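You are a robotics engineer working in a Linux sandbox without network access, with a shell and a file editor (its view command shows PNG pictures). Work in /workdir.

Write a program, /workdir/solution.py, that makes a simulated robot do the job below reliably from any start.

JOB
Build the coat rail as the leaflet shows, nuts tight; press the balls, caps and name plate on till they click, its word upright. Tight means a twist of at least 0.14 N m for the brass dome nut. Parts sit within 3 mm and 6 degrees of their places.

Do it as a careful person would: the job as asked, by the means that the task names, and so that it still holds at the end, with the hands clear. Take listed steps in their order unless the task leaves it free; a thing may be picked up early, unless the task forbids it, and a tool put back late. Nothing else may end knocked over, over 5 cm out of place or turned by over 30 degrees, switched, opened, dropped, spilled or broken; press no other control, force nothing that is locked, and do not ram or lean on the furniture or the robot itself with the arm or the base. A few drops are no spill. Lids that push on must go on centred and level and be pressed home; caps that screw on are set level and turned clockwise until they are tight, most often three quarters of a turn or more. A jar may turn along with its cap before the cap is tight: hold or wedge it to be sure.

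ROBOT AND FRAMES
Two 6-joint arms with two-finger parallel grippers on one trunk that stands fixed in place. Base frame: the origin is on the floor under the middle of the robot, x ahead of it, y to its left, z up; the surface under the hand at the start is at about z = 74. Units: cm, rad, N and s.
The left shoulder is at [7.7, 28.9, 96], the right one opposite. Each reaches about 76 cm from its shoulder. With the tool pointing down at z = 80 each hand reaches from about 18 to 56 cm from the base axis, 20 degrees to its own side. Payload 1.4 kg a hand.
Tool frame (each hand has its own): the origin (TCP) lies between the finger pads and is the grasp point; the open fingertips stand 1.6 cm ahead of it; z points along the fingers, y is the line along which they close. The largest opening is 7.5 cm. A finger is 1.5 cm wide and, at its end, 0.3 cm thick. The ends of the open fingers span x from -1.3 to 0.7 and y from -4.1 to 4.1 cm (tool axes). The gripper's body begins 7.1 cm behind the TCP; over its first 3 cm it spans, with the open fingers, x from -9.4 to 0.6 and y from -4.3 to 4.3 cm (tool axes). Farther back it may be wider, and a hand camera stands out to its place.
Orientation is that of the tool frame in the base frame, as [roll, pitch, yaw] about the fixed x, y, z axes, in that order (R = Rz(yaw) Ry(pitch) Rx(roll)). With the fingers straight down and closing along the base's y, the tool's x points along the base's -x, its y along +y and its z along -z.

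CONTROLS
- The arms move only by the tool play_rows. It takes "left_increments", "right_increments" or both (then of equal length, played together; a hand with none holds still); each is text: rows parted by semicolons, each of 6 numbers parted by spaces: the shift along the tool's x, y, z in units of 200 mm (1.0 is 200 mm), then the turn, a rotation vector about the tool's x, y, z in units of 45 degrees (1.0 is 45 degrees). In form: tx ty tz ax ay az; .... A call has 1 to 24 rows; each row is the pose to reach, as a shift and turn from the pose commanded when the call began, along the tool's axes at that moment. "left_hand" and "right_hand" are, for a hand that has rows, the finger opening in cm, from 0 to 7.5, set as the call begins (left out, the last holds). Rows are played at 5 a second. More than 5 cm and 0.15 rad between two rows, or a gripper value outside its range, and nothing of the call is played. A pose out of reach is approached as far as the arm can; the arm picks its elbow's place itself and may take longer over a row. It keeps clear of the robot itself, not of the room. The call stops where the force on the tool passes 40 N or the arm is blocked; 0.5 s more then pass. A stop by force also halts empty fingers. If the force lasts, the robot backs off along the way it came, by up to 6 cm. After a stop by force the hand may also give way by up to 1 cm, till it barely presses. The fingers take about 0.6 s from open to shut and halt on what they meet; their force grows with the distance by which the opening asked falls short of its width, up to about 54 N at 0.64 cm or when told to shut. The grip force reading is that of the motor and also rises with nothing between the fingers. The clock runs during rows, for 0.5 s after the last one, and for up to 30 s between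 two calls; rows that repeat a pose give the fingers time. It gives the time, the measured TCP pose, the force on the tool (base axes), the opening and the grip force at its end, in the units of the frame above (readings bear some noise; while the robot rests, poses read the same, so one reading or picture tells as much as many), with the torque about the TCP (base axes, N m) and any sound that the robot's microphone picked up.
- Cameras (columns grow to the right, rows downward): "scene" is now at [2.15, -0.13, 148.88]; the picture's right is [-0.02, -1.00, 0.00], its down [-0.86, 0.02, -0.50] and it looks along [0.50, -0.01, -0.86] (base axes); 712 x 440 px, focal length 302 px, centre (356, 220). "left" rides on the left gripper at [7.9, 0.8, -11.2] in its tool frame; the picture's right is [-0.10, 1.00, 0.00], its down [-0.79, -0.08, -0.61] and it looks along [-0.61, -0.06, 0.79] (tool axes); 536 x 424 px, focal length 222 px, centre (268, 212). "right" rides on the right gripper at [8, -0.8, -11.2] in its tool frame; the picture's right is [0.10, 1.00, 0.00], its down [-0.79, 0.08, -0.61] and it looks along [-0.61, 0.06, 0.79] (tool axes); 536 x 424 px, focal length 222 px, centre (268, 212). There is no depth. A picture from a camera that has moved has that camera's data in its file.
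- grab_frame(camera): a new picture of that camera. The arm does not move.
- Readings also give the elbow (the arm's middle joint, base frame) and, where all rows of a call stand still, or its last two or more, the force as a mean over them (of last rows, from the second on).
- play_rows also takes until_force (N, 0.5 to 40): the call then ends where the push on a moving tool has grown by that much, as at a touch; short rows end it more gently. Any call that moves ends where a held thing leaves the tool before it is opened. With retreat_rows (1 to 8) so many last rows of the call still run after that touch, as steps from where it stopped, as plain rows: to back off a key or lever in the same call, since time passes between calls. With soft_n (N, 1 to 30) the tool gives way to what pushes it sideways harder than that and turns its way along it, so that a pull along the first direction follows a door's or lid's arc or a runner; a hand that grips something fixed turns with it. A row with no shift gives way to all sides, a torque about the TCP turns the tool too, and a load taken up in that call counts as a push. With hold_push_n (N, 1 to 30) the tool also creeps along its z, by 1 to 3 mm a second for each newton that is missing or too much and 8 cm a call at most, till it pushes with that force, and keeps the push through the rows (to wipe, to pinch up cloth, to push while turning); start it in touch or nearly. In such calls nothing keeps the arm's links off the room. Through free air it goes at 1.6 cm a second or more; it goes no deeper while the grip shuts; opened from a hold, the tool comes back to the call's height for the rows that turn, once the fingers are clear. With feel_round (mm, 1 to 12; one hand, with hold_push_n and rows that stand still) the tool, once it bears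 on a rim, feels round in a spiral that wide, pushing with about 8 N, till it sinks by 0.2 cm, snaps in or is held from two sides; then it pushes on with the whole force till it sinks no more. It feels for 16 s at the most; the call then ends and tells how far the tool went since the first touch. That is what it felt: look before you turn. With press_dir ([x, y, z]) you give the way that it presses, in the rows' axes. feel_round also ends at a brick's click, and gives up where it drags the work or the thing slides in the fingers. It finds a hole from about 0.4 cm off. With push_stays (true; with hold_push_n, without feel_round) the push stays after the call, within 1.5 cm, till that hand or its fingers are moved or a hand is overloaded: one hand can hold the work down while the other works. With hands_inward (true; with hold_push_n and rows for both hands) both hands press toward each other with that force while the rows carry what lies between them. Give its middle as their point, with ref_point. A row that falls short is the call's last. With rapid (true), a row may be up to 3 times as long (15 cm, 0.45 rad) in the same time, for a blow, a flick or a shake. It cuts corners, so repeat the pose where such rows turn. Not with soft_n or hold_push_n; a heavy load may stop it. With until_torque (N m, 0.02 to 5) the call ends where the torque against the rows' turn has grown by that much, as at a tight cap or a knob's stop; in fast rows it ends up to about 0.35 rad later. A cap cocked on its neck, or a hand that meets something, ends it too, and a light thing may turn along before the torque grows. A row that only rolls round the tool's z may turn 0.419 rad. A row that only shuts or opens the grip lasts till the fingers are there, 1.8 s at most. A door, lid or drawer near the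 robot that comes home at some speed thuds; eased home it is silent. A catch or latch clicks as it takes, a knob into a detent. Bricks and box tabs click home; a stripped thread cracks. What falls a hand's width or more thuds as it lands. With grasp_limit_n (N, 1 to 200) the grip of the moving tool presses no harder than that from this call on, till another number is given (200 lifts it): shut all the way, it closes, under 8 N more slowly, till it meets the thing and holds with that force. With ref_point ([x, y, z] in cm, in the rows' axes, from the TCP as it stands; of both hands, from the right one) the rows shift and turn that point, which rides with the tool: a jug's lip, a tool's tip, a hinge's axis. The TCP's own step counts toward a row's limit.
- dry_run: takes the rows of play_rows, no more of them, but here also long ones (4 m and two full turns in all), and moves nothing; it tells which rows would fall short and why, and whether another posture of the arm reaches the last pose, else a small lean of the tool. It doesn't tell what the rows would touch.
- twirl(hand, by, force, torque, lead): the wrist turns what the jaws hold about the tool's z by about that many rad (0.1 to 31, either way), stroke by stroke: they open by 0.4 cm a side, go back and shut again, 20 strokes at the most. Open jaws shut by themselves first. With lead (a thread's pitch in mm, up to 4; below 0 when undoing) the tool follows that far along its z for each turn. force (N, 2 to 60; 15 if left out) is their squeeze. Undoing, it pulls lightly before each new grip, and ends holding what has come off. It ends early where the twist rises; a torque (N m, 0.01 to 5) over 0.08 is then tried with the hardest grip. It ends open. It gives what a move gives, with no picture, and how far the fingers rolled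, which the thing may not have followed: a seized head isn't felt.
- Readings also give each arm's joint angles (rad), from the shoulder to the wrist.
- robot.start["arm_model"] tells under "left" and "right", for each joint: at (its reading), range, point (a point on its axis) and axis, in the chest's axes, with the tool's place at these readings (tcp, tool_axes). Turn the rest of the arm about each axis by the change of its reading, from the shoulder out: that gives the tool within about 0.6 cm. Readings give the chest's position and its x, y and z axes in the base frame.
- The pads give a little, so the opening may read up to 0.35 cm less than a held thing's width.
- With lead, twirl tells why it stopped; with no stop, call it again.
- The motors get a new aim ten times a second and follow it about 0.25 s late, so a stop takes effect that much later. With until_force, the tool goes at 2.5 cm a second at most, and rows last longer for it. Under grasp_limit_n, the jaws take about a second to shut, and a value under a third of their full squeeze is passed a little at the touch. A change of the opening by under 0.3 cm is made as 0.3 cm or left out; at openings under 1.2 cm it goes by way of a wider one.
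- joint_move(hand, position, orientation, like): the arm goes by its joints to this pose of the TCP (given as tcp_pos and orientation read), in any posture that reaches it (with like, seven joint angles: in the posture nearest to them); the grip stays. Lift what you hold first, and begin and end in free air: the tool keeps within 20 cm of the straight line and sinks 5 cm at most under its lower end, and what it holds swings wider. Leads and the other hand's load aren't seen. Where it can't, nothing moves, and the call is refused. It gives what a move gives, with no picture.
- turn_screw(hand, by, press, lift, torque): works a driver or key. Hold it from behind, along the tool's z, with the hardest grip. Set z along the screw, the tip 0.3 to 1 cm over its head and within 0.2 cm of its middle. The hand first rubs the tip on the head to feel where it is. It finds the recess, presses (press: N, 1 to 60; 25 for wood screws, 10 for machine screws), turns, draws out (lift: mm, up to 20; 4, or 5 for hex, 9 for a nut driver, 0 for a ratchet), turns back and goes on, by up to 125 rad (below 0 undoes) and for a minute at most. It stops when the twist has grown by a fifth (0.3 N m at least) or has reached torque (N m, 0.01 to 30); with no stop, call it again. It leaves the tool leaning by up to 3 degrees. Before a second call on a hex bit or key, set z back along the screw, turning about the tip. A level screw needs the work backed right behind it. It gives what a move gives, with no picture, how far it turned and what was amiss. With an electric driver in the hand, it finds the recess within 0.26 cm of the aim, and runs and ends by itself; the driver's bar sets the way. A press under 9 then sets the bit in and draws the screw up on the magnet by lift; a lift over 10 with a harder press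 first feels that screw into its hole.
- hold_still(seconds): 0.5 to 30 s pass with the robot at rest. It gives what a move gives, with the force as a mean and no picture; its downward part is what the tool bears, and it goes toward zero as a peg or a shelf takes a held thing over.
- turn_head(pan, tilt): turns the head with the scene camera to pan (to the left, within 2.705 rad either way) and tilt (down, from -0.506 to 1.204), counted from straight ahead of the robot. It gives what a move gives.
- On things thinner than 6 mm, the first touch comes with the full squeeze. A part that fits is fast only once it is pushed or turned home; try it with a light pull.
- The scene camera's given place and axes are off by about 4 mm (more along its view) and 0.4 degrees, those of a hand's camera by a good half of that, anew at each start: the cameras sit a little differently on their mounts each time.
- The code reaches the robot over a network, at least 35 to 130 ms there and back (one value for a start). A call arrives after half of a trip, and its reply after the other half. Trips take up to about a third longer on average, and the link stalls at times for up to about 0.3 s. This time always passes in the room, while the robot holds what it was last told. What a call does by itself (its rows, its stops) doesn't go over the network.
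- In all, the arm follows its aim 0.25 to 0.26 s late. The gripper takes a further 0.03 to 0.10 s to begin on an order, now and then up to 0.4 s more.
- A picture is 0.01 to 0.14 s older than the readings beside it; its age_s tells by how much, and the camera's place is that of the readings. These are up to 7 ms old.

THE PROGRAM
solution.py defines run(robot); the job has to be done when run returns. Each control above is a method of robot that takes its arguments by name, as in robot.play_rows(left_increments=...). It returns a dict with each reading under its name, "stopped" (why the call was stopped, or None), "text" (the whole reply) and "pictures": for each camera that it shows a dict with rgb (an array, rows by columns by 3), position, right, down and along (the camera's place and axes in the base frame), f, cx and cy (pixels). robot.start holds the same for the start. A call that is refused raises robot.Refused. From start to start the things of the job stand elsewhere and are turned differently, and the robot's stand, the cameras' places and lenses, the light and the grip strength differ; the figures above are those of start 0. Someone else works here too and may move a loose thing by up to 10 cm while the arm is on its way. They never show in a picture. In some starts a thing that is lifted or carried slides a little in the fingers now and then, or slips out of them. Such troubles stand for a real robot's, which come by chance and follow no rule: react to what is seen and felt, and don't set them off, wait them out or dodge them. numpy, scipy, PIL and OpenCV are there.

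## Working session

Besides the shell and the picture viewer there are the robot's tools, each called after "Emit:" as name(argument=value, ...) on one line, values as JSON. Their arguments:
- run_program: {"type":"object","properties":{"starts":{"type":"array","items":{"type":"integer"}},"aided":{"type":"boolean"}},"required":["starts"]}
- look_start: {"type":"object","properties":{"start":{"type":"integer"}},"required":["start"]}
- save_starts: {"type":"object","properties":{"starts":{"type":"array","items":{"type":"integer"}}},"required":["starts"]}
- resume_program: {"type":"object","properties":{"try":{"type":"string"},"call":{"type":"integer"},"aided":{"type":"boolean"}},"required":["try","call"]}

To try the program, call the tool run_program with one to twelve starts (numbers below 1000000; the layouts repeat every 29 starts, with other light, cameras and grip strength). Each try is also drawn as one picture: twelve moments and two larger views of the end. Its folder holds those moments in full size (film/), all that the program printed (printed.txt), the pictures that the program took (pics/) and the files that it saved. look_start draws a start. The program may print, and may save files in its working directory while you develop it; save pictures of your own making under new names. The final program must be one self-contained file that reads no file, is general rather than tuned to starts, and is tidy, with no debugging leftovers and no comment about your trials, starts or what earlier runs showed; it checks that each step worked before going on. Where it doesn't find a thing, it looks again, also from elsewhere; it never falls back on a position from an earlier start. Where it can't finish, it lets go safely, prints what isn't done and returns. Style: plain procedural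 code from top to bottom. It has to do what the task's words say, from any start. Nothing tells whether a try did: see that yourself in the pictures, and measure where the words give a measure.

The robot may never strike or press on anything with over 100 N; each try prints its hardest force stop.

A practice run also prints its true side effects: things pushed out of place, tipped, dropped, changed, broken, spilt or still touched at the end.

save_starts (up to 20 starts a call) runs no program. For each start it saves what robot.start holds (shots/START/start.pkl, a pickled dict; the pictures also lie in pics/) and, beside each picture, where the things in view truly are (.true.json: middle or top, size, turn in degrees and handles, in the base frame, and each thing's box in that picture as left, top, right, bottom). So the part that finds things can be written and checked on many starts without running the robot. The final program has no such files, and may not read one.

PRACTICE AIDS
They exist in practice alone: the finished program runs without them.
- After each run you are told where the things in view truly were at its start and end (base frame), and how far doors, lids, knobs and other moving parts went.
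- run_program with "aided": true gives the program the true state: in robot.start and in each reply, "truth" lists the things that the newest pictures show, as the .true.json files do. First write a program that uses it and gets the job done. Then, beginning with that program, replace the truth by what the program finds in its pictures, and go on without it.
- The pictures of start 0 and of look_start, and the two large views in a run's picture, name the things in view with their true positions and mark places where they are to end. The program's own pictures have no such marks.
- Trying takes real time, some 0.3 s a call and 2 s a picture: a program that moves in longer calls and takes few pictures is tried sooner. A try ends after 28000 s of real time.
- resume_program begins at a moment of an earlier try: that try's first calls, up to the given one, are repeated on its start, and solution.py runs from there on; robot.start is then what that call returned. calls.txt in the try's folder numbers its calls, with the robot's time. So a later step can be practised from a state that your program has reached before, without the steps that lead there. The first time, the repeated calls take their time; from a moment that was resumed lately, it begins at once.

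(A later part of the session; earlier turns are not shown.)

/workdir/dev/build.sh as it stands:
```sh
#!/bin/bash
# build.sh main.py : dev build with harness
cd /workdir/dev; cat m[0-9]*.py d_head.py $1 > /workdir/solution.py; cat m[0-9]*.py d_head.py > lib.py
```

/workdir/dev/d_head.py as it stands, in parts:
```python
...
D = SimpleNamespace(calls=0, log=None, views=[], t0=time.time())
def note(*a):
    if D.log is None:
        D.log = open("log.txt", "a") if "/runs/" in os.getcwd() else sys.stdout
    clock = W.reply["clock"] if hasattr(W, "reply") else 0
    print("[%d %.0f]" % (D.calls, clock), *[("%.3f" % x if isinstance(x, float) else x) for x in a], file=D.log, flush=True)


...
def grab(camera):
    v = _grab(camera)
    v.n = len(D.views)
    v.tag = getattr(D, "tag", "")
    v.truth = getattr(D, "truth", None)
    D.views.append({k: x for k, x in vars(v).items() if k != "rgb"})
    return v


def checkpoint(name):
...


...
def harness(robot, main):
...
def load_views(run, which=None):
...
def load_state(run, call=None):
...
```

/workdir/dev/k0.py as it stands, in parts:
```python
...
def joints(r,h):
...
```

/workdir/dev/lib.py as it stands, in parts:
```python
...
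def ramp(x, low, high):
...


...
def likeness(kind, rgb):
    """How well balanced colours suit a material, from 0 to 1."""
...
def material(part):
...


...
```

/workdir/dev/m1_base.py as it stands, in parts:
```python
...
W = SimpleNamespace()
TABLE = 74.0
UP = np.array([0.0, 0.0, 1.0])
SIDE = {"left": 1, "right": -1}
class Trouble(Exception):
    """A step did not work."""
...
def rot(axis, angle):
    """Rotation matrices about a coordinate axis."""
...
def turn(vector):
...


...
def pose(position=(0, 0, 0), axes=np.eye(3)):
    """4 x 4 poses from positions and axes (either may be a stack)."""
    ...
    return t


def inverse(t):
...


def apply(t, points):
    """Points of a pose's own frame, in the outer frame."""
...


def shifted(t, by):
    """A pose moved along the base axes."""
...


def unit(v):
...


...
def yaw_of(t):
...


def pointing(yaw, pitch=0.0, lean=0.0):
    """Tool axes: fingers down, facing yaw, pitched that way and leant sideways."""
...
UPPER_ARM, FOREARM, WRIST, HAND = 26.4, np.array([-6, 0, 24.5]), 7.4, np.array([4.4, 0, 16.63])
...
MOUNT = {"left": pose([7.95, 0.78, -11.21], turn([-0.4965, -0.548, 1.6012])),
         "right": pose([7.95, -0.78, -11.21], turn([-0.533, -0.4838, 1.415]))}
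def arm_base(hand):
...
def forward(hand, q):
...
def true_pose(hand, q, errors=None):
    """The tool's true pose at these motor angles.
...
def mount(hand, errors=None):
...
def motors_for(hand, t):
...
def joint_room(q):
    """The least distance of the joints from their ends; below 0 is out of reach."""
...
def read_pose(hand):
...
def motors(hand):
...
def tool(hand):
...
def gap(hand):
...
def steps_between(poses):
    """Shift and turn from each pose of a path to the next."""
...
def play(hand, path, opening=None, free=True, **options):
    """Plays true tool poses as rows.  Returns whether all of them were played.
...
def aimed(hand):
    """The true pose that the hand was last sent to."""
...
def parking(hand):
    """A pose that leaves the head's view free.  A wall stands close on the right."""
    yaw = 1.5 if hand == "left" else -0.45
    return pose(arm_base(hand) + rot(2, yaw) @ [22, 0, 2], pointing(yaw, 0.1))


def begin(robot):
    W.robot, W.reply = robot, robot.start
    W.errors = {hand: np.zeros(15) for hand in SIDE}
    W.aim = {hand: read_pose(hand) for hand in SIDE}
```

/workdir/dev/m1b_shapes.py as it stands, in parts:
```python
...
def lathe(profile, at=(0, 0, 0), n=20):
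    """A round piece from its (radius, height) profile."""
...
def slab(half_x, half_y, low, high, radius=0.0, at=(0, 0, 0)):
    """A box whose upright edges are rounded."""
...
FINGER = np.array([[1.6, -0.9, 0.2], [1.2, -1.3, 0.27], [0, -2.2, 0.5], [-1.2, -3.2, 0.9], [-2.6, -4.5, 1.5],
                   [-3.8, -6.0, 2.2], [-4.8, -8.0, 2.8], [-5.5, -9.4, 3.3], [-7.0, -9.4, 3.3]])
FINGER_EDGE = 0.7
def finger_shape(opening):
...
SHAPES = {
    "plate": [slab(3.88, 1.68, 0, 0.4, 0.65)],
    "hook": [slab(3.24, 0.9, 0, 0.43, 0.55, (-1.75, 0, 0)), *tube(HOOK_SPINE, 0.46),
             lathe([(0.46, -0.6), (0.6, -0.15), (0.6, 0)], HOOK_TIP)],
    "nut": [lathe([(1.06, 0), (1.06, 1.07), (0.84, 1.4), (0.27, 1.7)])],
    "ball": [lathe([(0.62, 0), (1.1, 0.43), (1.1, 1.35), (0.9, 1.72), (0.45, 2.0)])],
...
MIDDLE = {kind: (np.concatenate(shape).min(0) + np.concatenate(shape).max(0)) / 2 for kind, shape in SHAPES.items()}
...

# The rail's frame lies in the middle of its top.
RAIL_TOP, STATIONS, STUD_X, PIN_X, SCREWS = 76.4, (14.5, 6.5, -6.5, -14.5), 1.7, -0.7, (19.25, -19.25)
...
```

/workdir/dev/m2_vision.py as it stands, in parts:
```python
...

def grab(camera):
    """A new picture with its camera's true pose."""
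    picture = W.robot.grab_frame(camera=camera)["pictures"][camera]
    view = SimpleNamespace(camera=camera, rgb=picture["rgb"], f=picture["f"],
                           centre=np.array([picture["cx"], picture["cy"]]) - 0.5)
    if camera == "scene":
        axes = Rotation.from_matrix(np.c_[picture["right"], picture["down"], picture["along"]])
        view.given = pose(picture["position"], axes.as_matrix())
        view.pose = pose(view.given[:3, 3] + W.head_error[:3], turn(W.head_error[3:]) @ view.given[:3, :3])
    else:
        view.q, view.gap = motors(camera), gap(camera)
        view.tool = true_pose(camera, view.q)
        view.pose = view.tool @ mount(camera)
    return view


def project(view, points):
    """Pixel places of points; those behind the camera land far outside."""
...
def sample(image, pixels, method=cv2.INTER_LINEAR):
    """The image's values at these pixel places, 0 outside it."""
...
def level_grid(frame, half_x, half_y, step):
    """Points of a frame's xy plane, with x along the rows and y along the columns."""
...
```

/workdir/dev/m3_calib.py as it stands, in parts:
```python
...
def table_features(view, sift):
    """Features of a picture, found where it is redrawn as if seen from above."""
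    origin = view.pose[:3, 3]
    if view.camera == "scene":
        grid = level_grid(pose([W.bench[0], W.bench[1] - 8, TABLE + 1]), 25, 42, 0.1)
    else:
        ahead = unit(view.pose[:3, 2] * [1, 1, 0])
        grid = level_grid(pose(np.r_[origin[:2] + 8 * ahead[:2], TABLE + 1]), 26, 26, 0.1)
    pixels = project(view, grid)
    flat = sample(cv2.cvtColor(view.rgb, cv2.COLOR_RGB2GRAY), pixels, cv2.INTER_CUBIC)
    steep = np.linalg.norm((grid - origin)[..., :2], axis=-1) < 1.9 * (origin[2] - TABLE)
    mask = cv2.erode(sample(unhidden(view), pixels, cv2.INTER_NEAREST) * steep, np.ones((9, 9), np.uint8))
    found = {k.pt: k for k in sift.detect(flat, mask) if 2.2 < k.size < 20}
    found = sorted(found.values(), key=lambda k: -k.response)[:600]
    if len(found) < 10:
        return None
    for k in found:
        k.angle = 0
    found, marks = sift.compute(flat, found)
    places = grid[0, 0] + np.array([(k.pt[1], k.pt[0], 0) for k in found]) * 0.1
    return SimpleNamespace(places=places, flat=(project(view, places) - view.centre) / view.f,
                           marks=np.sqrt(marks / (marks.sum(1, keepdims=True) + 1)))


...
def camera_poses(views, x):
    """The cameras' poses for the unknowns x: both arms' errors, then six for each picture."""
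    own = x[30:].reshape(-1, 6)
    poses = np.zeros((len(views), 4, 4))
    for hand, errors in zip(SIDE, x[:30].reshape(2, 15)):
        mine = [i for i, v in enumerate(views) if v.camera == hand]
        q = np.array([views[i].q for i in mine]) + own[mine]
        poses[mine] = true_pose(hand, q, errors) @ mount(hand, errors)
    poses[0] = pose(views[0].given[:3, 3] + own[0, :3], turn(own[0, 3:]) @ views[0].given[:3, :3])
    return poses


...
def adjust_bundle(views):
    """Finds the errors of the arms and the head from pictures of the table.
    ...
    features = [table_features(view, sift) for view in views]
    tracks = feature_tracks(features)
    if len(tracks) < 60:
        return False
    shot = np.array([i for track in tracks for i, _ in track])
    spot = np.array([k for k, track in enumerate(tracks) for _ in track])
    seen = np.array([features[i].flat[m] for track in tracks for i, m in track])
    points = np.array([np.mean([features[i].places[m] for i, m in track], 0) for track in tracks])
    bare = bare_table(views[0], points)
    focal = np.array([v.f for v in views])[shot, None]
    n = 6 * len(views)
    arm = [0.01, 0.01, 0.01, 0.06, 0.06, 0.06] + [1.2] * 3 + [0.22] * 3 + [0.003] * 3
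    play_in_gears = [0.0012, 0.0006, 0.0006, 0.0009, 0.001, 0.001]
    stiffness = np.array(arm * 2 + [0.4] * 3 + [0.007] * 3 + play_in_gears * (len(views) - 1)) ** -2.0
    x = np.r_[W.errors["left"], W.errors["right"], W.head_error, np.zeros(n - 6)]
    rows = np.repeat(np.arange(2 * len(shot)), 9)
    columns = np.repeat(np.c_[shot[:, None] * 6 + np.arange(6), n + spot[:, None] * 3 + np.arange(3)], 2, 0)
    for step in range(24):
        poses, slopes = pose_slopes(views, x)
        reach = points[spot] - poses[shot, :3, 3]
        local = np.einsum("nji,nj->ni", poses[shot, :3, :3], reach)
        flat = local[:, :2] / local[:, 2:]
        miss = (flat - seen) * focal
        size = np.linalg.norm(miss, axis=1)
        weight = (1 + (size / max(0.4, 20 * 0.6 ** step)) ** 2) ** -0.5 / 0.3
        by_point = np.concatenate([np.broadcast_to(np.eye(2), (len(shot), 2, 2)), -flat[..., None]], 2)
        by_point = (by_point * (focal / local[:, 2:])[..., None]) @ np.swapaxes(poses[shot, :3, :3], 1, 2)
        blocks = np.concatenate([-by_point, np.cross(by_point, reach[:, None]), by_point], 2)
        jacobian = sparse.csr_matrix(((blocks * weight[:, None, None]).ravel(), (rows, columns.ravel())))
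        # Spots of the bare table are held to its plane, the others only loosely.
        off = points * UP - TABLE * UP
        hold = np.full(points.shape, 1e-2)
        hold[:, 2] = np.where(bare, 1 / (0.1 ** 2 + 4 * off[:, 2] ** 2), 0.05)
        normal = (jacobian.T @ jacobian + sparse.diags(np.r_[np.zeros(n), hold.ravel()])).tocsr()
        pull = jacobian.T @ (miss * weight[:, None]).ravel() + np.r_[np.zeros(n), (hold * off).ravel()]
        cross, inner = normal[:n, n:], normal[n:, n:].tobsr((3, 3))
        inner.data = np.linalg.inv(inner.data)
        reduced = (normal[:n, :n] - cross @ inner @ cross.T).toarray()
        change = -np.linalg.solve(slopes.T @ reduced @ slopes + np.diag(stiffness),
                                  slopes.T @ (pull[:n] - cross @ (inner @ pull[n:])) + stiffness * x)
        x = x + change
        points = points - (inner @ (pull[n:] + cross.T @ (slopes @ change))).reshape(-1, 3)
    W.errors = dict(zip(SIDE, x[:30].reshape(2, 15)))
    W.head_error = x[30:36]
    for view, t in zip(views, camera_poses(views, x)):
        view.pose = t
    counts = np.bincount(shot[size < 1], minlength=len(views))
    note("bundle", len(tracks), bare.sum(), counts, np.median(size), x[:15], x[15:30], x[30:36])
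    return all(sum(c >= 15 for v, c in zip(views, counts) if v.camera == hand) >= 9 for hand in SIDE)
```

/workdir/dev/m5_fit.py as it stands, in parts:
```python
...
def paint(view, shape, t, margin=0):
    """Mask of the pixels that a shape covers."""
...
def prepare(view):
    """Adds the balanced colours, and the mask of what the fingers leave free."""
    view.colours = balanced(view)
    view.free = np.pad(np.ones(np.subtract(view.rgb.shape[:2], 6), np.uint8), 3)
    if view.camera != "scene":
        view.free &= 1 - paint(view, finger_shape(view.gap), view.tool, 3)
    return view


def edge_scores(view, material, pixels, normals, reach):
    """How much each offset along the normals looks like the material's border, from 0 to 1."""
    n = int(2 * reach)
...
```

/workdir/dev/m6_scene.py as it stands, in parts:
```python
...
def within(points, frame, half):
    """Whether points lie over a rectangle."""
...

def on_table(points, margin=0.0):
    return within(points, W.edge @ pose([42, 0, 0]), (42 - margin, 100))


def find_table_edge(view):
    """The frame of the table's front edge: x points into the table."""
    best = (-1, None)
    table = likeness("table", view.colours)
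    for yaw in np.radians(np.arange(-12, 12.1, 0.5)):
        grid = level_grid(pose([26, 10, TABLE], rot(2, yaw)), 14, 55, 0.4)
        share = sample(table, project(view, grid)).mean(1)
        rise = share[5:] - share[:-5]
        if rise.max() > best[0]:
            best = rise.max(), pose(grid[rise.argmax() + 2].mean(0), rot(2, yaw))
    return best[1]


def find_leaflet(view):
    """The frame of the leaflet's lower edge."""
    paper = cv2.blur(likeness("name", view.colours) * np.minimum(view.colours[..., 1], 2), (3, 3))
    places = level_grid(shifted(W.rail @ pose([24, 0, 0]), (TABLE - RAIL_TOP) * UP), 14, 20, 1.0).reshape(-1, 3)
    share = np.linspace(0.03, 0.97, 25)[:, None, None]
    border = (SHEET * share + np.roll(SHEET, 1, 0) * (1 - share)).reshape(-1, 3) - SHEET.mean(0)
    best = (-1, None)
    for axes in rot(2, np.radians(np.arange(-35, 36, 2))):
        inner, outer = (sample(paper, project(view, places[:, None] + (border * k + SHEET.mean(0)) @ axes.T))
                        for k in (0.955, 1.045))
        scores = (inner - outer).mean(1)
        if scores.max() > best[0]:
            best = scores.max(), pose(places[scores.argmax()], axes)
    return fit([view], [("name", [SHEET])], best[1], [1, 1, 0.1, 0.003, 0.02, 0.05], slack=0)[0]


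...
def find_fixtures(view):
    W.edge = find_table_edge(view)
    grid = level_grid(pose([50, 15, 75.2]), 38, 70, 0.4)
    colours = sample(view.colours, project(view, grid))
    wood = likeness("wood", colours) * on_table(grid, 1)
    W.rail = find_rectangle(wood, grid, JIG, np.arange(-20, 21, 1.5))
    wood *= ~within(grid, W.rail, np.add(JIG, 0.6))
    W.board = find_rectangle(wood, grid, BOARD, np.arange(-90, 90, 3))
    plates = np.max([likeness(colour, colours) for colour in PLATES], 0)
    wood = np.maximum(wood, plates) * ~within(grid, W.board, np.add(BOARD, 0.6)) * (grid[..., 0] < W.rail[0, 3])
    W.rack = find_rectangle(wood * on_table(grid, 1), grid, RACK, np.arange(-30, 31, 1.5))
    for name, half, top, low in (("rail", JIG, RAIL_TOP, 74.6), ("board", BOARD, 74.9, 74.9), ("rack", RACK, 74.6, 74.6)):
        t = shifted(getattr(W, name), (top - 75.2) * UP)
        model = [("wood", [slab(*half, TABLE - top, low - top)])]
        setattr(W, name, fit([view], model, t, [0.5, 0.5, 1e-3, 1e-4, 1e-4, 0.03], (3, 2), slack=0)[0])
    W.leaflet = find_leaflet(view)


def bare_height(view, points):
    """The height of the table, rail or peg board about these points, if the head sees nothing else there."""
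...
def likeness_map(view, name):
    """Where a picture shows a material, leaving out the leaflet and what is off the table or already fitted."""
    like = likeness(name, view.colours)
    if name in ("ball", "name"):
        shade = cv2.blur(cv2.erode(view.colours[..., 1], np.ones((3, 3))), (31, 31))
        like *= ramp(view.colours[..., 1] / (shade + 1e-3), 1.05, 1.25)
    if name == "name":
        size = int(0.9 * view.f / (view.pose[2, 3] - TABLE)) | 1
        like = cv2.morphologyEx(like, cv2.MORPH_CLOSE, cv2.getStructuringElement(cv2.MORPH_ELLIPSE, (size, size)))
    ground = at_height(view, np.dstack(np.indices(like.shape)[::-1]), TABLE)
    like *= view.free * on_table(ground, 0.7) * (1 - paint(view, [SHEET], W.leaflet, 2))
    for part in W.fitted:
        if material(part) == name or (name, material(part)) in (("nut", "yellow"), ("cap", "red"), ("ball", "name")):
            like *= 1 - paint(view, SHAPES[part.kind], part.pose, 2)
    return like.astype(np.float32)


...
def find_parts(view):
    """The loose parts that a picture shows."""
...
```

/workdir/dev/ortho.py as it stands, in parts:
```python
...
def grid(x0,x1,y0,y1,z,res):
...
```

View /workdir/v/a.png

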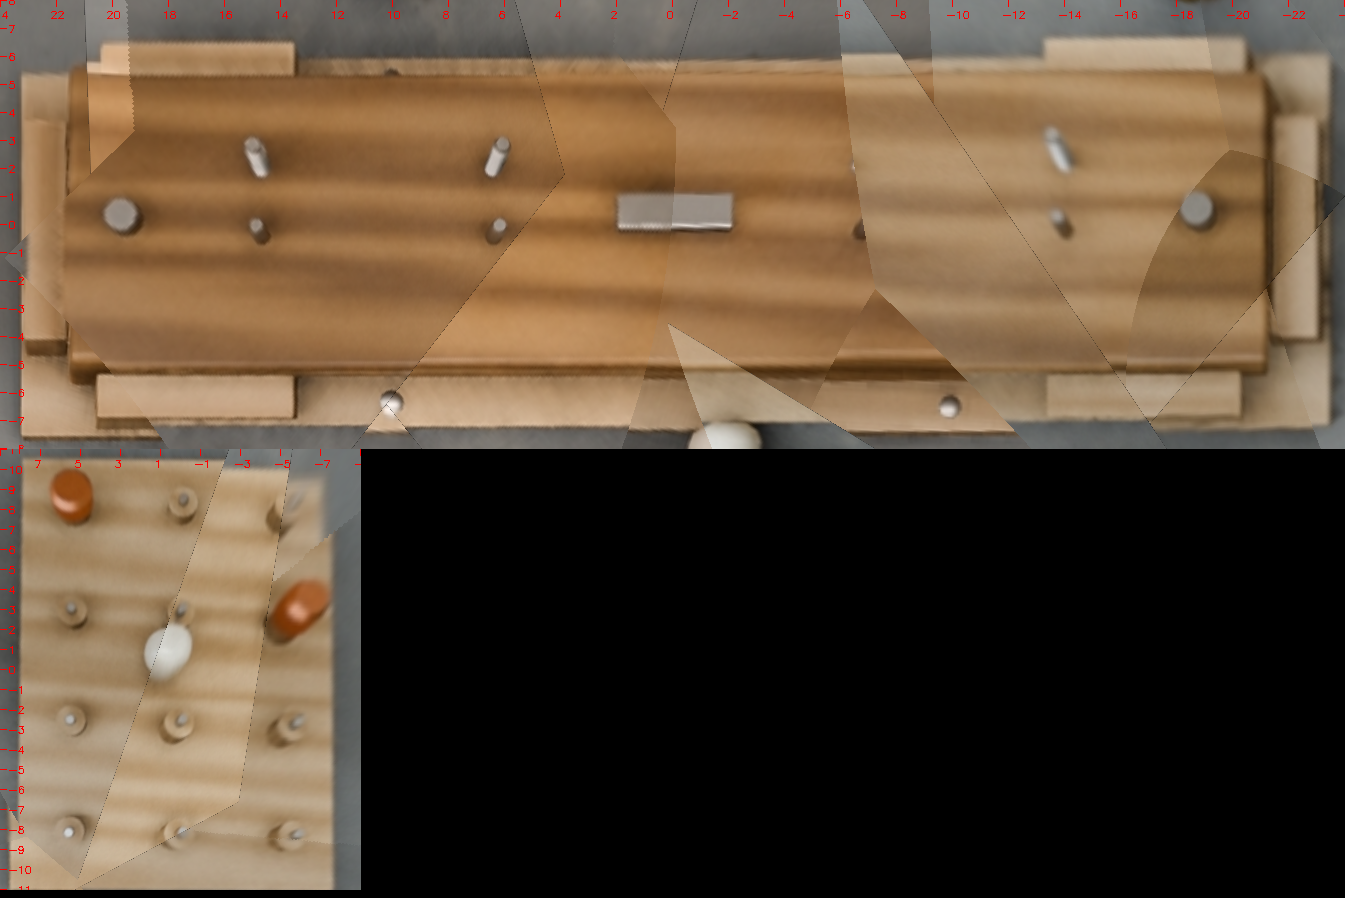

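```bash
cd /workdir/dev; python3 - <<'E'
s=open('m1b_shapes.py').read()
i=s.index("# The rail's frame lies")
s=s[:i]+'''# The frames of the fixtures lie in the middle of their tops.
RAIL_TOP, STATIONS, STUD_X, PIN_X, SCREWS = 76.6, (14.5, 6.5, -6.5, -14.5), 1.7, -0.7, (19.25, -19.25)
STUD = lathe([(0.26, 0), (0.26, 1.48), (0.18, 1.58)])
PIN = lathe([(0.23, 0), (0.23, 0.95), (0.15, 1.05)])
SCREW = lathe([(0.5, 0), (0.5, 0.46)])
CLIP = slab(0.45, 1.96, 0, 0.38)
STEEL = ([STUD + [STUD_X, y, 0] for y in STATIONS] + [PIN + [PIN_X, y, 0] for y in STATIONS]
         + [SCREW + [0, y, 0] for y in SCREWS] + [CLIP])
# Half sizes of the table top, the rail's jig, the plates' rack and the caps' peg board.
TOP, JIG, RACK, BOARD = (41.5, 80.0), (6.7, 23.0), (4.0, 14.7), (10.65, 8.05)
FIXTURES = {
    "table": [slab(*TOP, -9, 0), slab(90, 5, -9, 90, at=(0, -85.5, 0))],
    "rail": [slab(5, 21.15, -3, 0), slab(*JIG, -3, -2), slab(4, 22.8, -3, -0.6),
             *(slab(6.7, 3.5, -3, -0.6, at=(0, y, 0)) for y in (16.9, -16.9)), *STEEL],
    "rack": [slab(*RACK, -1, 0), *(slab(0.38, 14.5, -1, 0.9, at=(x, 0, 0)) for x in (2.45, -2.45))],
    "board": [slab(*BOARD, -1, 0), *(slab(0.6, 0.6, -1, 1.0, at=(5.35 * x, 5.35 * y, 0))
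                                     for x in (-1.5, -0.5, 0.5, 1.5) for y in (-1, 0, 1))]}
# The leaflet leans back from its lower edge.
SHEET = np.array([[0, 21, 0], [0, -21, 0], [14.85, -21, 25.7], [14.85, 21, 25.7]])
# The platform that the arms stand on, in the base frame.
PLATFORM = slab(18, 44, 60, 89.5, at=(-2, 0, 0))
'''
open('m1b_shapes.py','w').write(s)

s=open('m6_scene.py').read()
i=s.index("def on_table"); j=s.index("def find_leaflet")
s=s[:i]+'''def on_table(points, margin=0.0):
    return within(points, W.table, np.subtract(TOP, margin))


def find_table(view):
    """The table top's frame, from its front and right edges."""
    table = likeness("table", view.colours)

    def border(grid):
        share = sample(table, project(view, grid)).mean(1)
        rise = share[5:] - share[:-5]
        return rise.max(), grid[rise.argmax() + 2].mean(0)

    yaws = rot(2, np.radians(np.arange(-12, 12.1, 0.5)))
    fronts = [border(level_grid(pose([26, 10, TABLE], axes), 14, 55, 0.4)) for axes in yaws]
    best = np.argmax([rise for rise, _ in fronts])
    front = pose(fronts[best][1], yaws[best])
    corner = border(level_grid(front @ pose([58, -72, 0], rot(2, np.pi / 2)), 22, 20, 0.4))[1]
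    return front @ pose([TOP[0], apply(inverse(front), corner)[1] + TOP[1], 0])


'''+s[j:]
s=s.replace("W.edge = find_table_edge(view)","W.table = find_table(view)")
open('m6_scene.py','w').write(s)

s=open('m5_fit.py').read()
s=s.replace('''    """Adds the balanced colours, and the mask of what the fingers leave free."""''','''    """Adds the balanced colours, and the mask of what the robot leaves free."""''')
s=s.replace('''        view.free &= 1 - paint(view, finger_shape(view.gap), view.tool, 3)
''','''        view.free &= 1 - paint(view, finger_shape(view.gap), view.tool, 3)
    else:
        cube = slab(4.5, 4.5, -4.5, 4.5, 4)
        links = [np.r_[cube + a, cube + b] for joints in view.arms for a, b in zip(joints, joints[1:])]
        view.free &= 1 - paint(view, links, np.eye(4))
''')
open('m5_fit.py','w').write(s)

s=open('m2_vision.py').read()
s=s.replace('''        view.pose = pose(view.given[:3, 3] + W.head_error[:3], turn(W.head_error[3:]) @ view.given[:3, :3])
''','''        view.pose = head_pose(view, W.head_error)
        view.arms = [[arm_base(hand), W.reply[hand + "_elbow"], *apply(tool(hand), [-HAND - WRIST * UP, -HAND / 3])]
                     for hand in SIDE]
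''')
s=s.replace('''def grab(camera):''','''def head_pose(view, error):
    return pose(view.given[:3, 3] + error[:3], turn(error[3:]) @ view.given[:3, :3])


def grab(camera):''')
s=s.replace("        view.pose = view.tool @ mount(camera)\n    return view","        view.pose = view.tool @ mount(camera)\n    return view")
open('m2_vision.py','w').write(s)

s=open('m3_calib.py').read()
s=s.replace("pose([W.bench[0], W.bench[1] - 8, TABLE + 1]), 25, 42, 0.1)","pose([W.rail[0, 3] - 4, W.rail[1, 3] - 10, TABLE + 1]), 22, 44, 0.1)")
s=s.replace("    poses[0] = pose(views[0].given[:3, 3] + own[0, :3], turn(own[0, 3:]) @ views[0].given[:3, :3])","    poses[0] = head_pose(views[0], own[0])")
s=s.replace("    bare = bare_table(views[0], points)\n","")
s=s.replace("play_in_gears = [0.0012,","play_in_gears = [0.002,")
s=s.replace('''        # Spots of the bare table are held to its plane, the others only loosely.
        off = points * UP - TABLE * UP
        hold = np.full(points.shape, 1e-2)
        hold[:, 2] = np.where(bare, 1 / (0.1 ** 2 + 4 * off[:, 2] ** 2), 0.05)
''','''        # Spots on bare surfaces are held to their known heights, the others only loosely.
        if step % 8 == 0:
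            heights = bare_height(SimpleNamespace(**{**vars(views[0]), "pose": views[0].pose}), points)
        bare = np.isfinite(heights)
        off = (points[:, 2:] - np.where(bare, heights, TABLE + 1)[:, None]) * UP
        hold = np.full(points.shape, 1e-2)
        hold[:, 2] = np.where(bare, 1 / (0.08 ** 2 + 2 * off[:, 2] ** 2), 0.05)
''')
open('m3_calib.py','w').write(s)
E
cat > m7_space.py <<'E'


# ------------------------------------------------- keeping clear of things

def boxes_of(shape, t, rounded=0.0):
    """Boxes round a shape's pieces: frame, half sizes and the radius of the edges."""
    halves = [np.ptp(piece, axis=0) / 2 for piece in shape]
    return [(t @ pose(piece.min(0) + half), half, rounded * half.min()) for piece, half in zip(shape, halves)]


def part_boxes(parts, *but):
    return [box for part in parts if not any(part is other for other in but)
            for box in boxes_of(SHAPES[part.kind], part.pose, 0.8)]


def fixed_boxes():
    boxes = [box for name, shape in FIXTURES.items() for box in boxes_of(shape, getattr(W, name))]
    boxes += boxes_of([slab(1.5, 21.5, 0, 30.5, at=(0.7, 0, 0))], W.leaflet @ pose(axes=rot(1, np.pi / 6)))
    return boxes + boxes_of([PLATFORM], np.eye(4)) + part_boxes(W.fitted)


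def obstacles(*but):
    return fixed_boxes() + part_boxes(W.parts, *but)


def hand_balls(opening):
    """Spheres (x, y, z, radius) that fill the fingers, the gripper's body, the wrist and the camera."""
    balls = []
    for z in (1.5, 1.1, 0.6, 0, -0.8, -1.7, -2.8, -4, -5.3):
        least, thick = (np.interp(-z, -FINGER[:, 0], FINGER[:, k]) for k in (1, 2))
        n = int((FINGER_EDGE - least - thick) / max(thick, 0.6)) + 2
        balls += [(x, side * (opening + thick) / 2, z, thick / 2) for side in (1, -1)
                  for x in np.linspace(least + thick / 2, FINGER_EDGE - thick / 2, n)]
    balls += [(x, y, -7.6, 1.6) for x in (-7.9, -5.5, -3.1, -0.8) for y in (-2.9, -1, 1, 2.9)]
    balls += [(-4.4, 0, z, 3.6) for z in (-11, -15, -19, -23)] + [(x, 0, -11.7, 1.1) for x in (0, 2, 4, 6)]
    return np.array(balls + [(8.4, 0, -11.6, 2.0)])


def part_balls(kind, t):
    """Spheres along a part's surface."""
    points = np.concatenate(SHAPES[kind])
    points = points[np.unique(np.round(points / 0.8), axis=0, return_index=True)[1]]
    if kind in ("plate", "name"):
        points = np.concatenate([MIDDLE[kind] + (points - MIDDLE[kind]) * [a, b, 1] for a in (1, 0.4) for b in (1, 0.4)])
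    return np.c_[apply(t, points), np.zeros(len(points))]


def clearance(t, balls, boxes, most=2.0):
    """How far spheres that ride on poses stay from the boxes, up to a most."""
    points = apply(t, balls[:, :3]).reshape(-1, 3)
    radii = np.tile(balls[:, 3], len(points) // len(balls))
    least = np.full(len(points), most)
    order = np.argsort(points[:, 2] - radii)
    points, radii = points[order], radii[order]
    low, high = points.min(0) - radii.max(), points.max(0) + radii.max()
    for frame, half, radius in boxes:
        middle, reach = frame[:3, 3], np.abs(frame[:3, :3]) @ half + most
        if (middle + reach > low).all() and (middle - reach < high).all():
            n = np.searchsorted(points[:, 2] - radii, middle[2] + reach[2])
            near = np.flatnonzero((np.abs(points[:n, 0] - middle[0]) < reach[0] + radii[:n])
                                  & (np.abs(points[:n, 1] - middle[1]) < reach[1] + radii[:n]))
            out = np.abs((points[near] - middle) @ frame[:3, :3]) - half + radius
            far = np.linalg.norm(np.maximum(out, 0), axis=1) + np.minimum(out.max(1), 0) - radius - radii[near]
            least[order[near]] = np.minimum(least[order[near]], far)
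    return least.reshape(t.shape[:-2] + (-1,)).min(-1)


def carried_balls(hand, opening=None):
    """The spheres of a hand and of what it holds."""
    balls = hand_balls(gap(hand) if opening is None else opening)
    if W.held and W.held.hand == hand:
        balls = np.r_[balls, part_balls(W.held.kind, W.held.in_hand)]
    return balls


# --------------------------------------------------------------- travelling

def in_reach(hand, t, room=0.05):
    return joint_room(motors_for(hand, t)) > room


def joint_path(hand, corners, step, spin):
    """True poses along straight ways in the joints, spaced evenly in time."""
    fine = np.concatenate([np.linspace(a, b, 30, endpoint=False) for a, b in zip(corners, corners[1:])] + [corners[-1:]])
    shifts, turns = steps_between(true_pose(hand, fine))
    time = np.r_[0, np.cumsum(np.maximum(shifts / step, turns / spin) + 1e-9)]
    at = np.linspace(0, time[-1], int(time[-1]) + 2)[1:]
    return true_pose(hand, np.stack([np.interp(at, time, joint) for joint in fine.T], 1))


def raised(hand, t, by):
    """Joint angles with the tool that much higher, and drawn in or out as far as the reach requires."""
    outward = unit((t[:3, 3] - arm_base(hand)) * [1, 1, 0])
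    q = motors_for(hand, shifted(t, by * UP + np.outer([0, -0.25, 0.25, -0.5, 0.5, -1, 1, -1.5], by * outward)))
    return q[np.argmax(joint_room(q) > 0)] if (joint_room(q) > 0).any() else motors_for(hand, t)


def route(hand, target, balls, boxes):
    """The joint corners of the lowest way that keeps clear of the boxes, and by how much it does."""
    start, best = aimed(hand), (-np.inf, None)
    ends = np.minimum(clearance(np.array([start, target]), balls, boxes) - 0.25, 1.3)
    heights = np.array([start[2, 3], target[2, 3]])
    for level in [0, *(heights.min() + np.array([1.5, 3, 5, 7, 9, 12, 16, 20, 25]))]:
        rises = np.maximum(level - heights, 0)
        corners = np.array([motors_for(hand, start), raised(hand, start, rises[0]),
                            raised(hand, target, rises[1]), motors_for(hand, target)])
        path = joint_path(hand, corners, 0.8, 0.06)
        away = [np.linalg.norm(path[:, :3, 3] - end[:3, 3], axis=1) for end in (start, target)]
        needed = np.minimum(np.minimum(ends[0] + 0.1 * away[0], ends[1] + 0.1 * away[1]), 1.3)
        spare = (clearance(path, balls, boxes) - needed).min()
        if spare > best[0] + 0.05:
            best = spare, corners
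        if spare > 0:
            break
    return best[1], best[0]


def travel(hand, target, opening=None):
    """Takes a hand to a pose over and round whatever is in the way."""
    if not in_reach(hand, target, 0):
        raise Trouble("a place is out of reach")
    if W.working != hand:
        park()
        W.working = hand
    corners, spare = route(hand, target, carried_balls(hand, opening), obstacles())
    if spare < -1.2:
        raise Trouble("there is no clear way")
    path = joint_path(hand, corners, 3.0 if W.held else 4.5, 0.14)
    if not play(hand, np.r_[path, path[-1:]], opening):
        raise Trouble("the arm was stopped on its way")


def park():
    if W.working:
        travel(W.working, parking(W.working))
    W.working = None


def viewpoints(hand, point, count, opening=None, facing=None):
    """Tool poses from which a hand's camera has close, free and well spread views of a point."""
    outward = np.arctan2(*(point - arm_base(hand))[1::-1])
    yaw, pitch, back = np.meshgrid(np.linspace(-1.5, 1.5, 11), np.linspace(-0.5, 1.1, 9), [6, 8, 11, 14, 18], indexing="ij")
    t = pose(point, pointing(outward + yaw.ravel(), pitch.ravel())) @ pose(np.outer(back, [-0.35, 0, -1]))
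    t = t[in_reach(hand, t)]
    boxes = obstacles()
    t = t[clearance(t, carried_balls(hand, opening), boxes) > 1.5] if len(t) else t
    if not len(t):
        raise Trouble("a place cannot be looked at")
    eyes = (t @ mount(hand))[:, :3, 3] - point
    sights = pose(point + unit(eyes)[:, None] * np.arange(2, 12, 0.7)[:, None])
    hidden = clearance(sights, np.zeros((1, 4)), boxes).min(1) < 0.4
    cost = np.linalg.norm(eyes, axis=1) / 8 + 3 * hidden + 6 * ramp(unit(eyes)[:, 2], 0.5, 0.1)
    q, last, chosen = motors_for(hand, t), motors(hand), []
    for _ in range(count):
        apart = np.arccos(np.clip(unit(eyes) @ unit(eyes[chosen]).T, -1, 1)).min(1, initial=0.9)
        chosen.append(np.argmin(cost + 0.3 * np.abs(q - last).max(1) - 4 * apart))
        last = q[chosen[-1]]
    return t[chosen]


def look_round(hand, point, count, opening=None):
    views = []
    for t in viewpoints(hand, point, count, opening):
        travel(hand, t, opening)
        views.append(prepare(grab(hand)))
    return views


def look_from_head():
    park()
    return prepare(grab("scene"))


def calibration_tour(hand, rng):
    """Poses of all kinds from which a hand's camera sees the fixtures."""
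    spots = [apply(W.rail, [-2, y * SIDE[hand], 0]) for y in (15, 5, -5)]
    spots += [W.rack[:3, 3], apply(W.rack, [0, 9, 0])] if hand == "left" else [W.board[:3, 3]] * 2
    boxes, poses, n = obstacles(), [], 500
    for k, roll in enumerate(np.linspace(-1.7, 1.7, 16)):
        spot = spots[3 * k % 5]
        outward = np.arctan2(*(spot - arm_base(hand))[1::-1])
        axes = pointing(outward, rng.uniform(-0.3, 0.8, n), rng.uniform(-0.35, 0.35, n)) @ rot(2, roll)
        camera = pose(axes=axes) @ MOUNT[hand]
        ray = unit(camera[:, :3, 2] - 0.5 * camera[:, :3, 1])
        t = pose(spot + rng.normal(size=(n, 3)) * [2, 2, 0] - ray * rng.uniform(19, 28, (n, 1)) - camera[:, :3, 3], axes)
        t = t[in_reach(hand, t, 0.1) & (t[:, 2, 3] > 84) & (ray[:, 2] < -0.7)][:40]
        poses += list(t[clearance(t, hand_balls(7.5) + [0, 0, 0, 2.5], boxes) > 1.9][:1]) if len(t) else []
    return poses


def calibrate():
    """Finds the fixtures and the parts, and the errors of the arms and the head."""
    for hand in SIDE:
        play(hand, joint_path(hand, np.array([motors(hand), motors_for(hand, parking(hand))]), 4.5, 0.14))
    W.reply = W.robot.turn_head(pan=0.25, tilt=1.0)
    W.reply = W.robot.hold_still(seconds=0.5)
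    views = [look_from_head()]
    find_fixtures(views[0])
    W.parts = find_parts(views[0])
    rng = np.random.default_rng(0)
    for _ in range(3):
        for hand in SIDE:
            for t in calibration_tour(hand, rng):
                travel(hand, t)
                views.append(grab(hand))
        if adjust_bundle(views):
            find_fixtures(views[0])
            W.parts = find_parts(views[0])
            return
    raise Trouble("the arms could not be calibrated")
E
grep -n "def swing" -A10 m1_base.py
```

```text
257:def swing(hand, q0, q1, step=4.0):
258-    """True poses along a straight way in the joints, no lower than its ends."""
259-    fine = true_pose(hand, np.linspace(q0, q1, 40))
260-    shift, spin = steps_between(fine)
261-    n = int(39 * max(shift.max() / step, spin.max() / 0.135)) + 1
262-    path = true_pose(hand, np.linspace(q0, q1, n + 1))
263-    path[:, 2, 3] = np.maximum(path[:, 2, 3], min(path[0, 2, 3], path[-1, 2, 3]))
264-    return path[1:]
265-
266-
267-def parking(hand):
```

```bash
cd /workdir/dev; df -h /workdir | tail -1; python3 - <<'E'
s=open('m3_calib.py').read()
s=s.replace('''            heights = bare_height(SimpleNamespace(**{**vars(views[0]), "pose": views[0].pose}), points)''','''            views[0].pose = poses[0]
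            heights = bare_height(views[0], points)''')
s=s.replace('''note("bundle", len(tracks), bare.sum(), counts, np.median(size), x[:15], x[15:30], x[30:36])''','''note("bundle", len(tracks), [(int((heights == h).sum()), np.median(off[heights == h, 2]).round(2)) for h in np.unique(heights[bare])], counts, np.median(size), x[:15], x[15:30], x[30:36])''')
open('m3_calib.py','w').write(s)
s=open('m1_base.py').read()
i=s.index("def swing("); j=s.index("def parking(")
swing=s[i:j]; s=s[:i]+s[j:]
s=s.replace('''    W.aim = {hand: read_pose(hand) for hand in SIDE}''','''    W.aim = {hand: read_pose(hand) for hand in SIDE}
    W.head_error = np.zeros(6)
    W.parts, W.fitted, W.held, W.working = [], [], None, None''')
s=s.replace('''    yaw = 1.5 if hand == "left" else -0.45
    return pose(arm_base(hand) + rot(2, yaw) @ [22, 0, 2], pointing(yaw, 0.1))''','''    yaw, out = (1.6, 32) if hand == "left" else (-0.45, 22)
    return pose(arm_base(hand) + rot(2, yaw) @ [out, 0, 2], pointing(yaw, 0.1))''')
open('m1_base.py','w').write(s)
open('x0.py','a').write("\n"+swing)
s=open('d_head.py').read()
s=s.replace('''    D.views.append({k: x for k, x in vars(v).items() if k != "rgb"})''','''    D.views.append({k: x for k, x in vars(v).items() if k != "rgb"})
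    v.errors = D.views[-1]["errors"] = dict(W.errors)''')
open('d_head.py','w').write(s)
E
cat > y1.py <<'E'

def main(robot):
    begin(robot)
    calibrate()
    note("table", W.table[:3, 3], yaw_of(W.table), "rail", W.rail[:3, 3], yaw_of(W.rail))
    note("parts", [(material(p), p.pose[:2, 3].round(0).tolist(), round(float(p.score), 2)) for p in W.parts])
    park()
    checkpoint("calibrated")
    side = lambda p: min(SIDE, key=lambda h: np.linalg.norm(p.pose[:3, 3] - arm_base(h)))
    for hand in SIDE:
        for p in sorted(W.parts, key=lambda p: p.pose[1, 3]):
            if side(p) == hand and p.colour in (None, "yellow"):
                D.tag = "part%d" % [q is p for q in W.parts].index(True)
                try:
                    look_round(hand, apply(p.pose, MIDDLE[p.kind]), 3, 4.0)
                except Trouble as e:
                    note("TROUBLE", e, p.kind, p.pose[:3, 3])
        for k, y in enumerate((14.5, 6.5, 0, -6.5, -14.5)):
            if y * SIDE[hand] >= 0:
                D.tag = "rail%d%s" % (k, hand)
                look_round(hand, apply(W.rail, [1, y, 0.5]), 2, 4.0)
    park()

def run(robot):
    harness(robot, main)
E
./build.sh y1.py; export OMP_NUM_THREADS=1 OPENBLAS_NUM_THREADS=1; cat > t3.py <<'E'
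from dv import *
load_state('008_start0'); W.head_error=np.zeros(6); W.parts,W.fitted,W.held=[],[],None
for s in (0,2,9,10):
    v=load_views('008_start%d'%s,[0])[0]; v.arms=[]; prepare(v); find_fixtures(v); W.parts=find_parts(v)
    print(s,W.table[:2,3],len(W.parts),[(material(p),p.pose[:2,3].round().tolist()) for p in W.parts if p.kind=='ball'])
    t0=time.time(); T=calibration_tour('left',np.random.default_rng(0)); T2=calibration_tour('right',np.random.default_rng(0)); print(len(T),len(T2),time.time()-t0)
    W.aim={h:forward(h,motors_for(h,parking(h))) for h in SIDE}
    t0=time.time(); r=route('left',T[0],hand_balls(7.5),obstacles()); print(r[1],time.time()-t0)
    t0=time.time(); V=viewpoints('left',apply(W.rail,[1,14.5,.5]),3,4); print((V@mount('left'))[:,:3,3]-apply(W.rail,[1,14.5,.5]),time.time()-t0)
E
python3 t3.py
```

```text
/dev/vda        252G  2.2G   79G   3% /
0 [67.877 12.766] 19 [('ball', [66.0, -16.0]), ('ball', [54.0, -29.0]), ('ball', [105.0, 89.0]), ('ball', [45.0, 9.0])]
16 16 0.11492252349853516
0.7 0.004839420318603516
[[ -0.632  -0.407  17.774]
 [-11.065 -10.484   9.173]
 [-13.781   6.514   9.173]] 0.011004447937011719
2 [60.884 30.896] 18 [('ball', [21.0, -3.0]), ('ball', [31.0, 5.0]), ('ball', [27.0, -4.0]), ('ball', [45.0, -7.0])]
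16 14 0.12957119941711426
0.7 0.006197214126586914
[[-12.75    8.354   9.173]
 [  0.289   0.694  17.774]
 [-12.406  -8.856   9.173]] 0.01738119125366211
9 [77.9 12. ] 19 [('ball', [43.0, -7.0]), ('ball', [52.0, -10.0]), ('ball', [46.0, -4.0]), ('ball', [116.0, 88.0])]
16 14 0.1424272060394287
0.7 0.00796365737915039
[[ -7.828  13.08    9.173]
 [-15.027  -2.556   9.173]
 [-13.846   6.375   9.173]] 0.012292623519897461
10 [72.639 17.207] 19 [('ball', [39.0, 3.0]), ('ball', [44.0, 9.0]), ('ball', [46.0, 5.0]), ('ball', [60.0, -30.0])]
16 15 0.14222311973571777
0.7 0.007524013519287109
[[ -4.96   14.414   9.173]
 [-15.231   0.6     9.173]
 [ -4.334  -9.534  14.381]] 0.015081405639648438
```

```bash
cd /workdir/dev; python3 - <<'E'
s=open('m6_scene.py').read()
s=s.replace('''    like *= view.free * on_table(ground, 0.7) * (1 - paint(view, [SHEET], W.leaflet, 2))
''','''    like *= view.free * on_table(ground, 0.7) * (1 - paint(view, [SHEET], W.leaflet, 2))
    like *= np.hypot(ground[..., 0] - 6, np.abs(ground[..., 1]) - 30) < 88
''')
s=s.replace("leaving out the leaflet and what is off the table or already fitted","leaving out the leaflet and what is off the table, far off or fitted")
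open('m6_scene.py','w').write(s)
E
./build.sh y1.py; python3 t3.py | grep ball
```

```text
0 [67.877 12.766] 19 [('ball', [66.0, -16.0]), ('ball', [54.0, -29.0]), ('ball', [45.0, 9.0]), ('ball', [41.0, -37.0])]
2 [60.884 30.896] 18 [('ball', [21.0, -3.0]), ('ball', [31.0, 5.0]), ('ball', [27.0, -4.0]), ('ball', [45.0, -7.0])]
9 [77.9 12. ] 19 [('ball', [43.0, -7.0]), ('ball', [52.0, -10.0]), ('ball', [46.0, -4.0]), ('ball', [50.0, -26.0])]
10 [72.639 17.207] 19 [('ball', [39.0, 3.0]), ('ball', [44.0, 9.0]), ('ball', [46.0, 5.0]), ('ball', [60.0, -30.0])]
```

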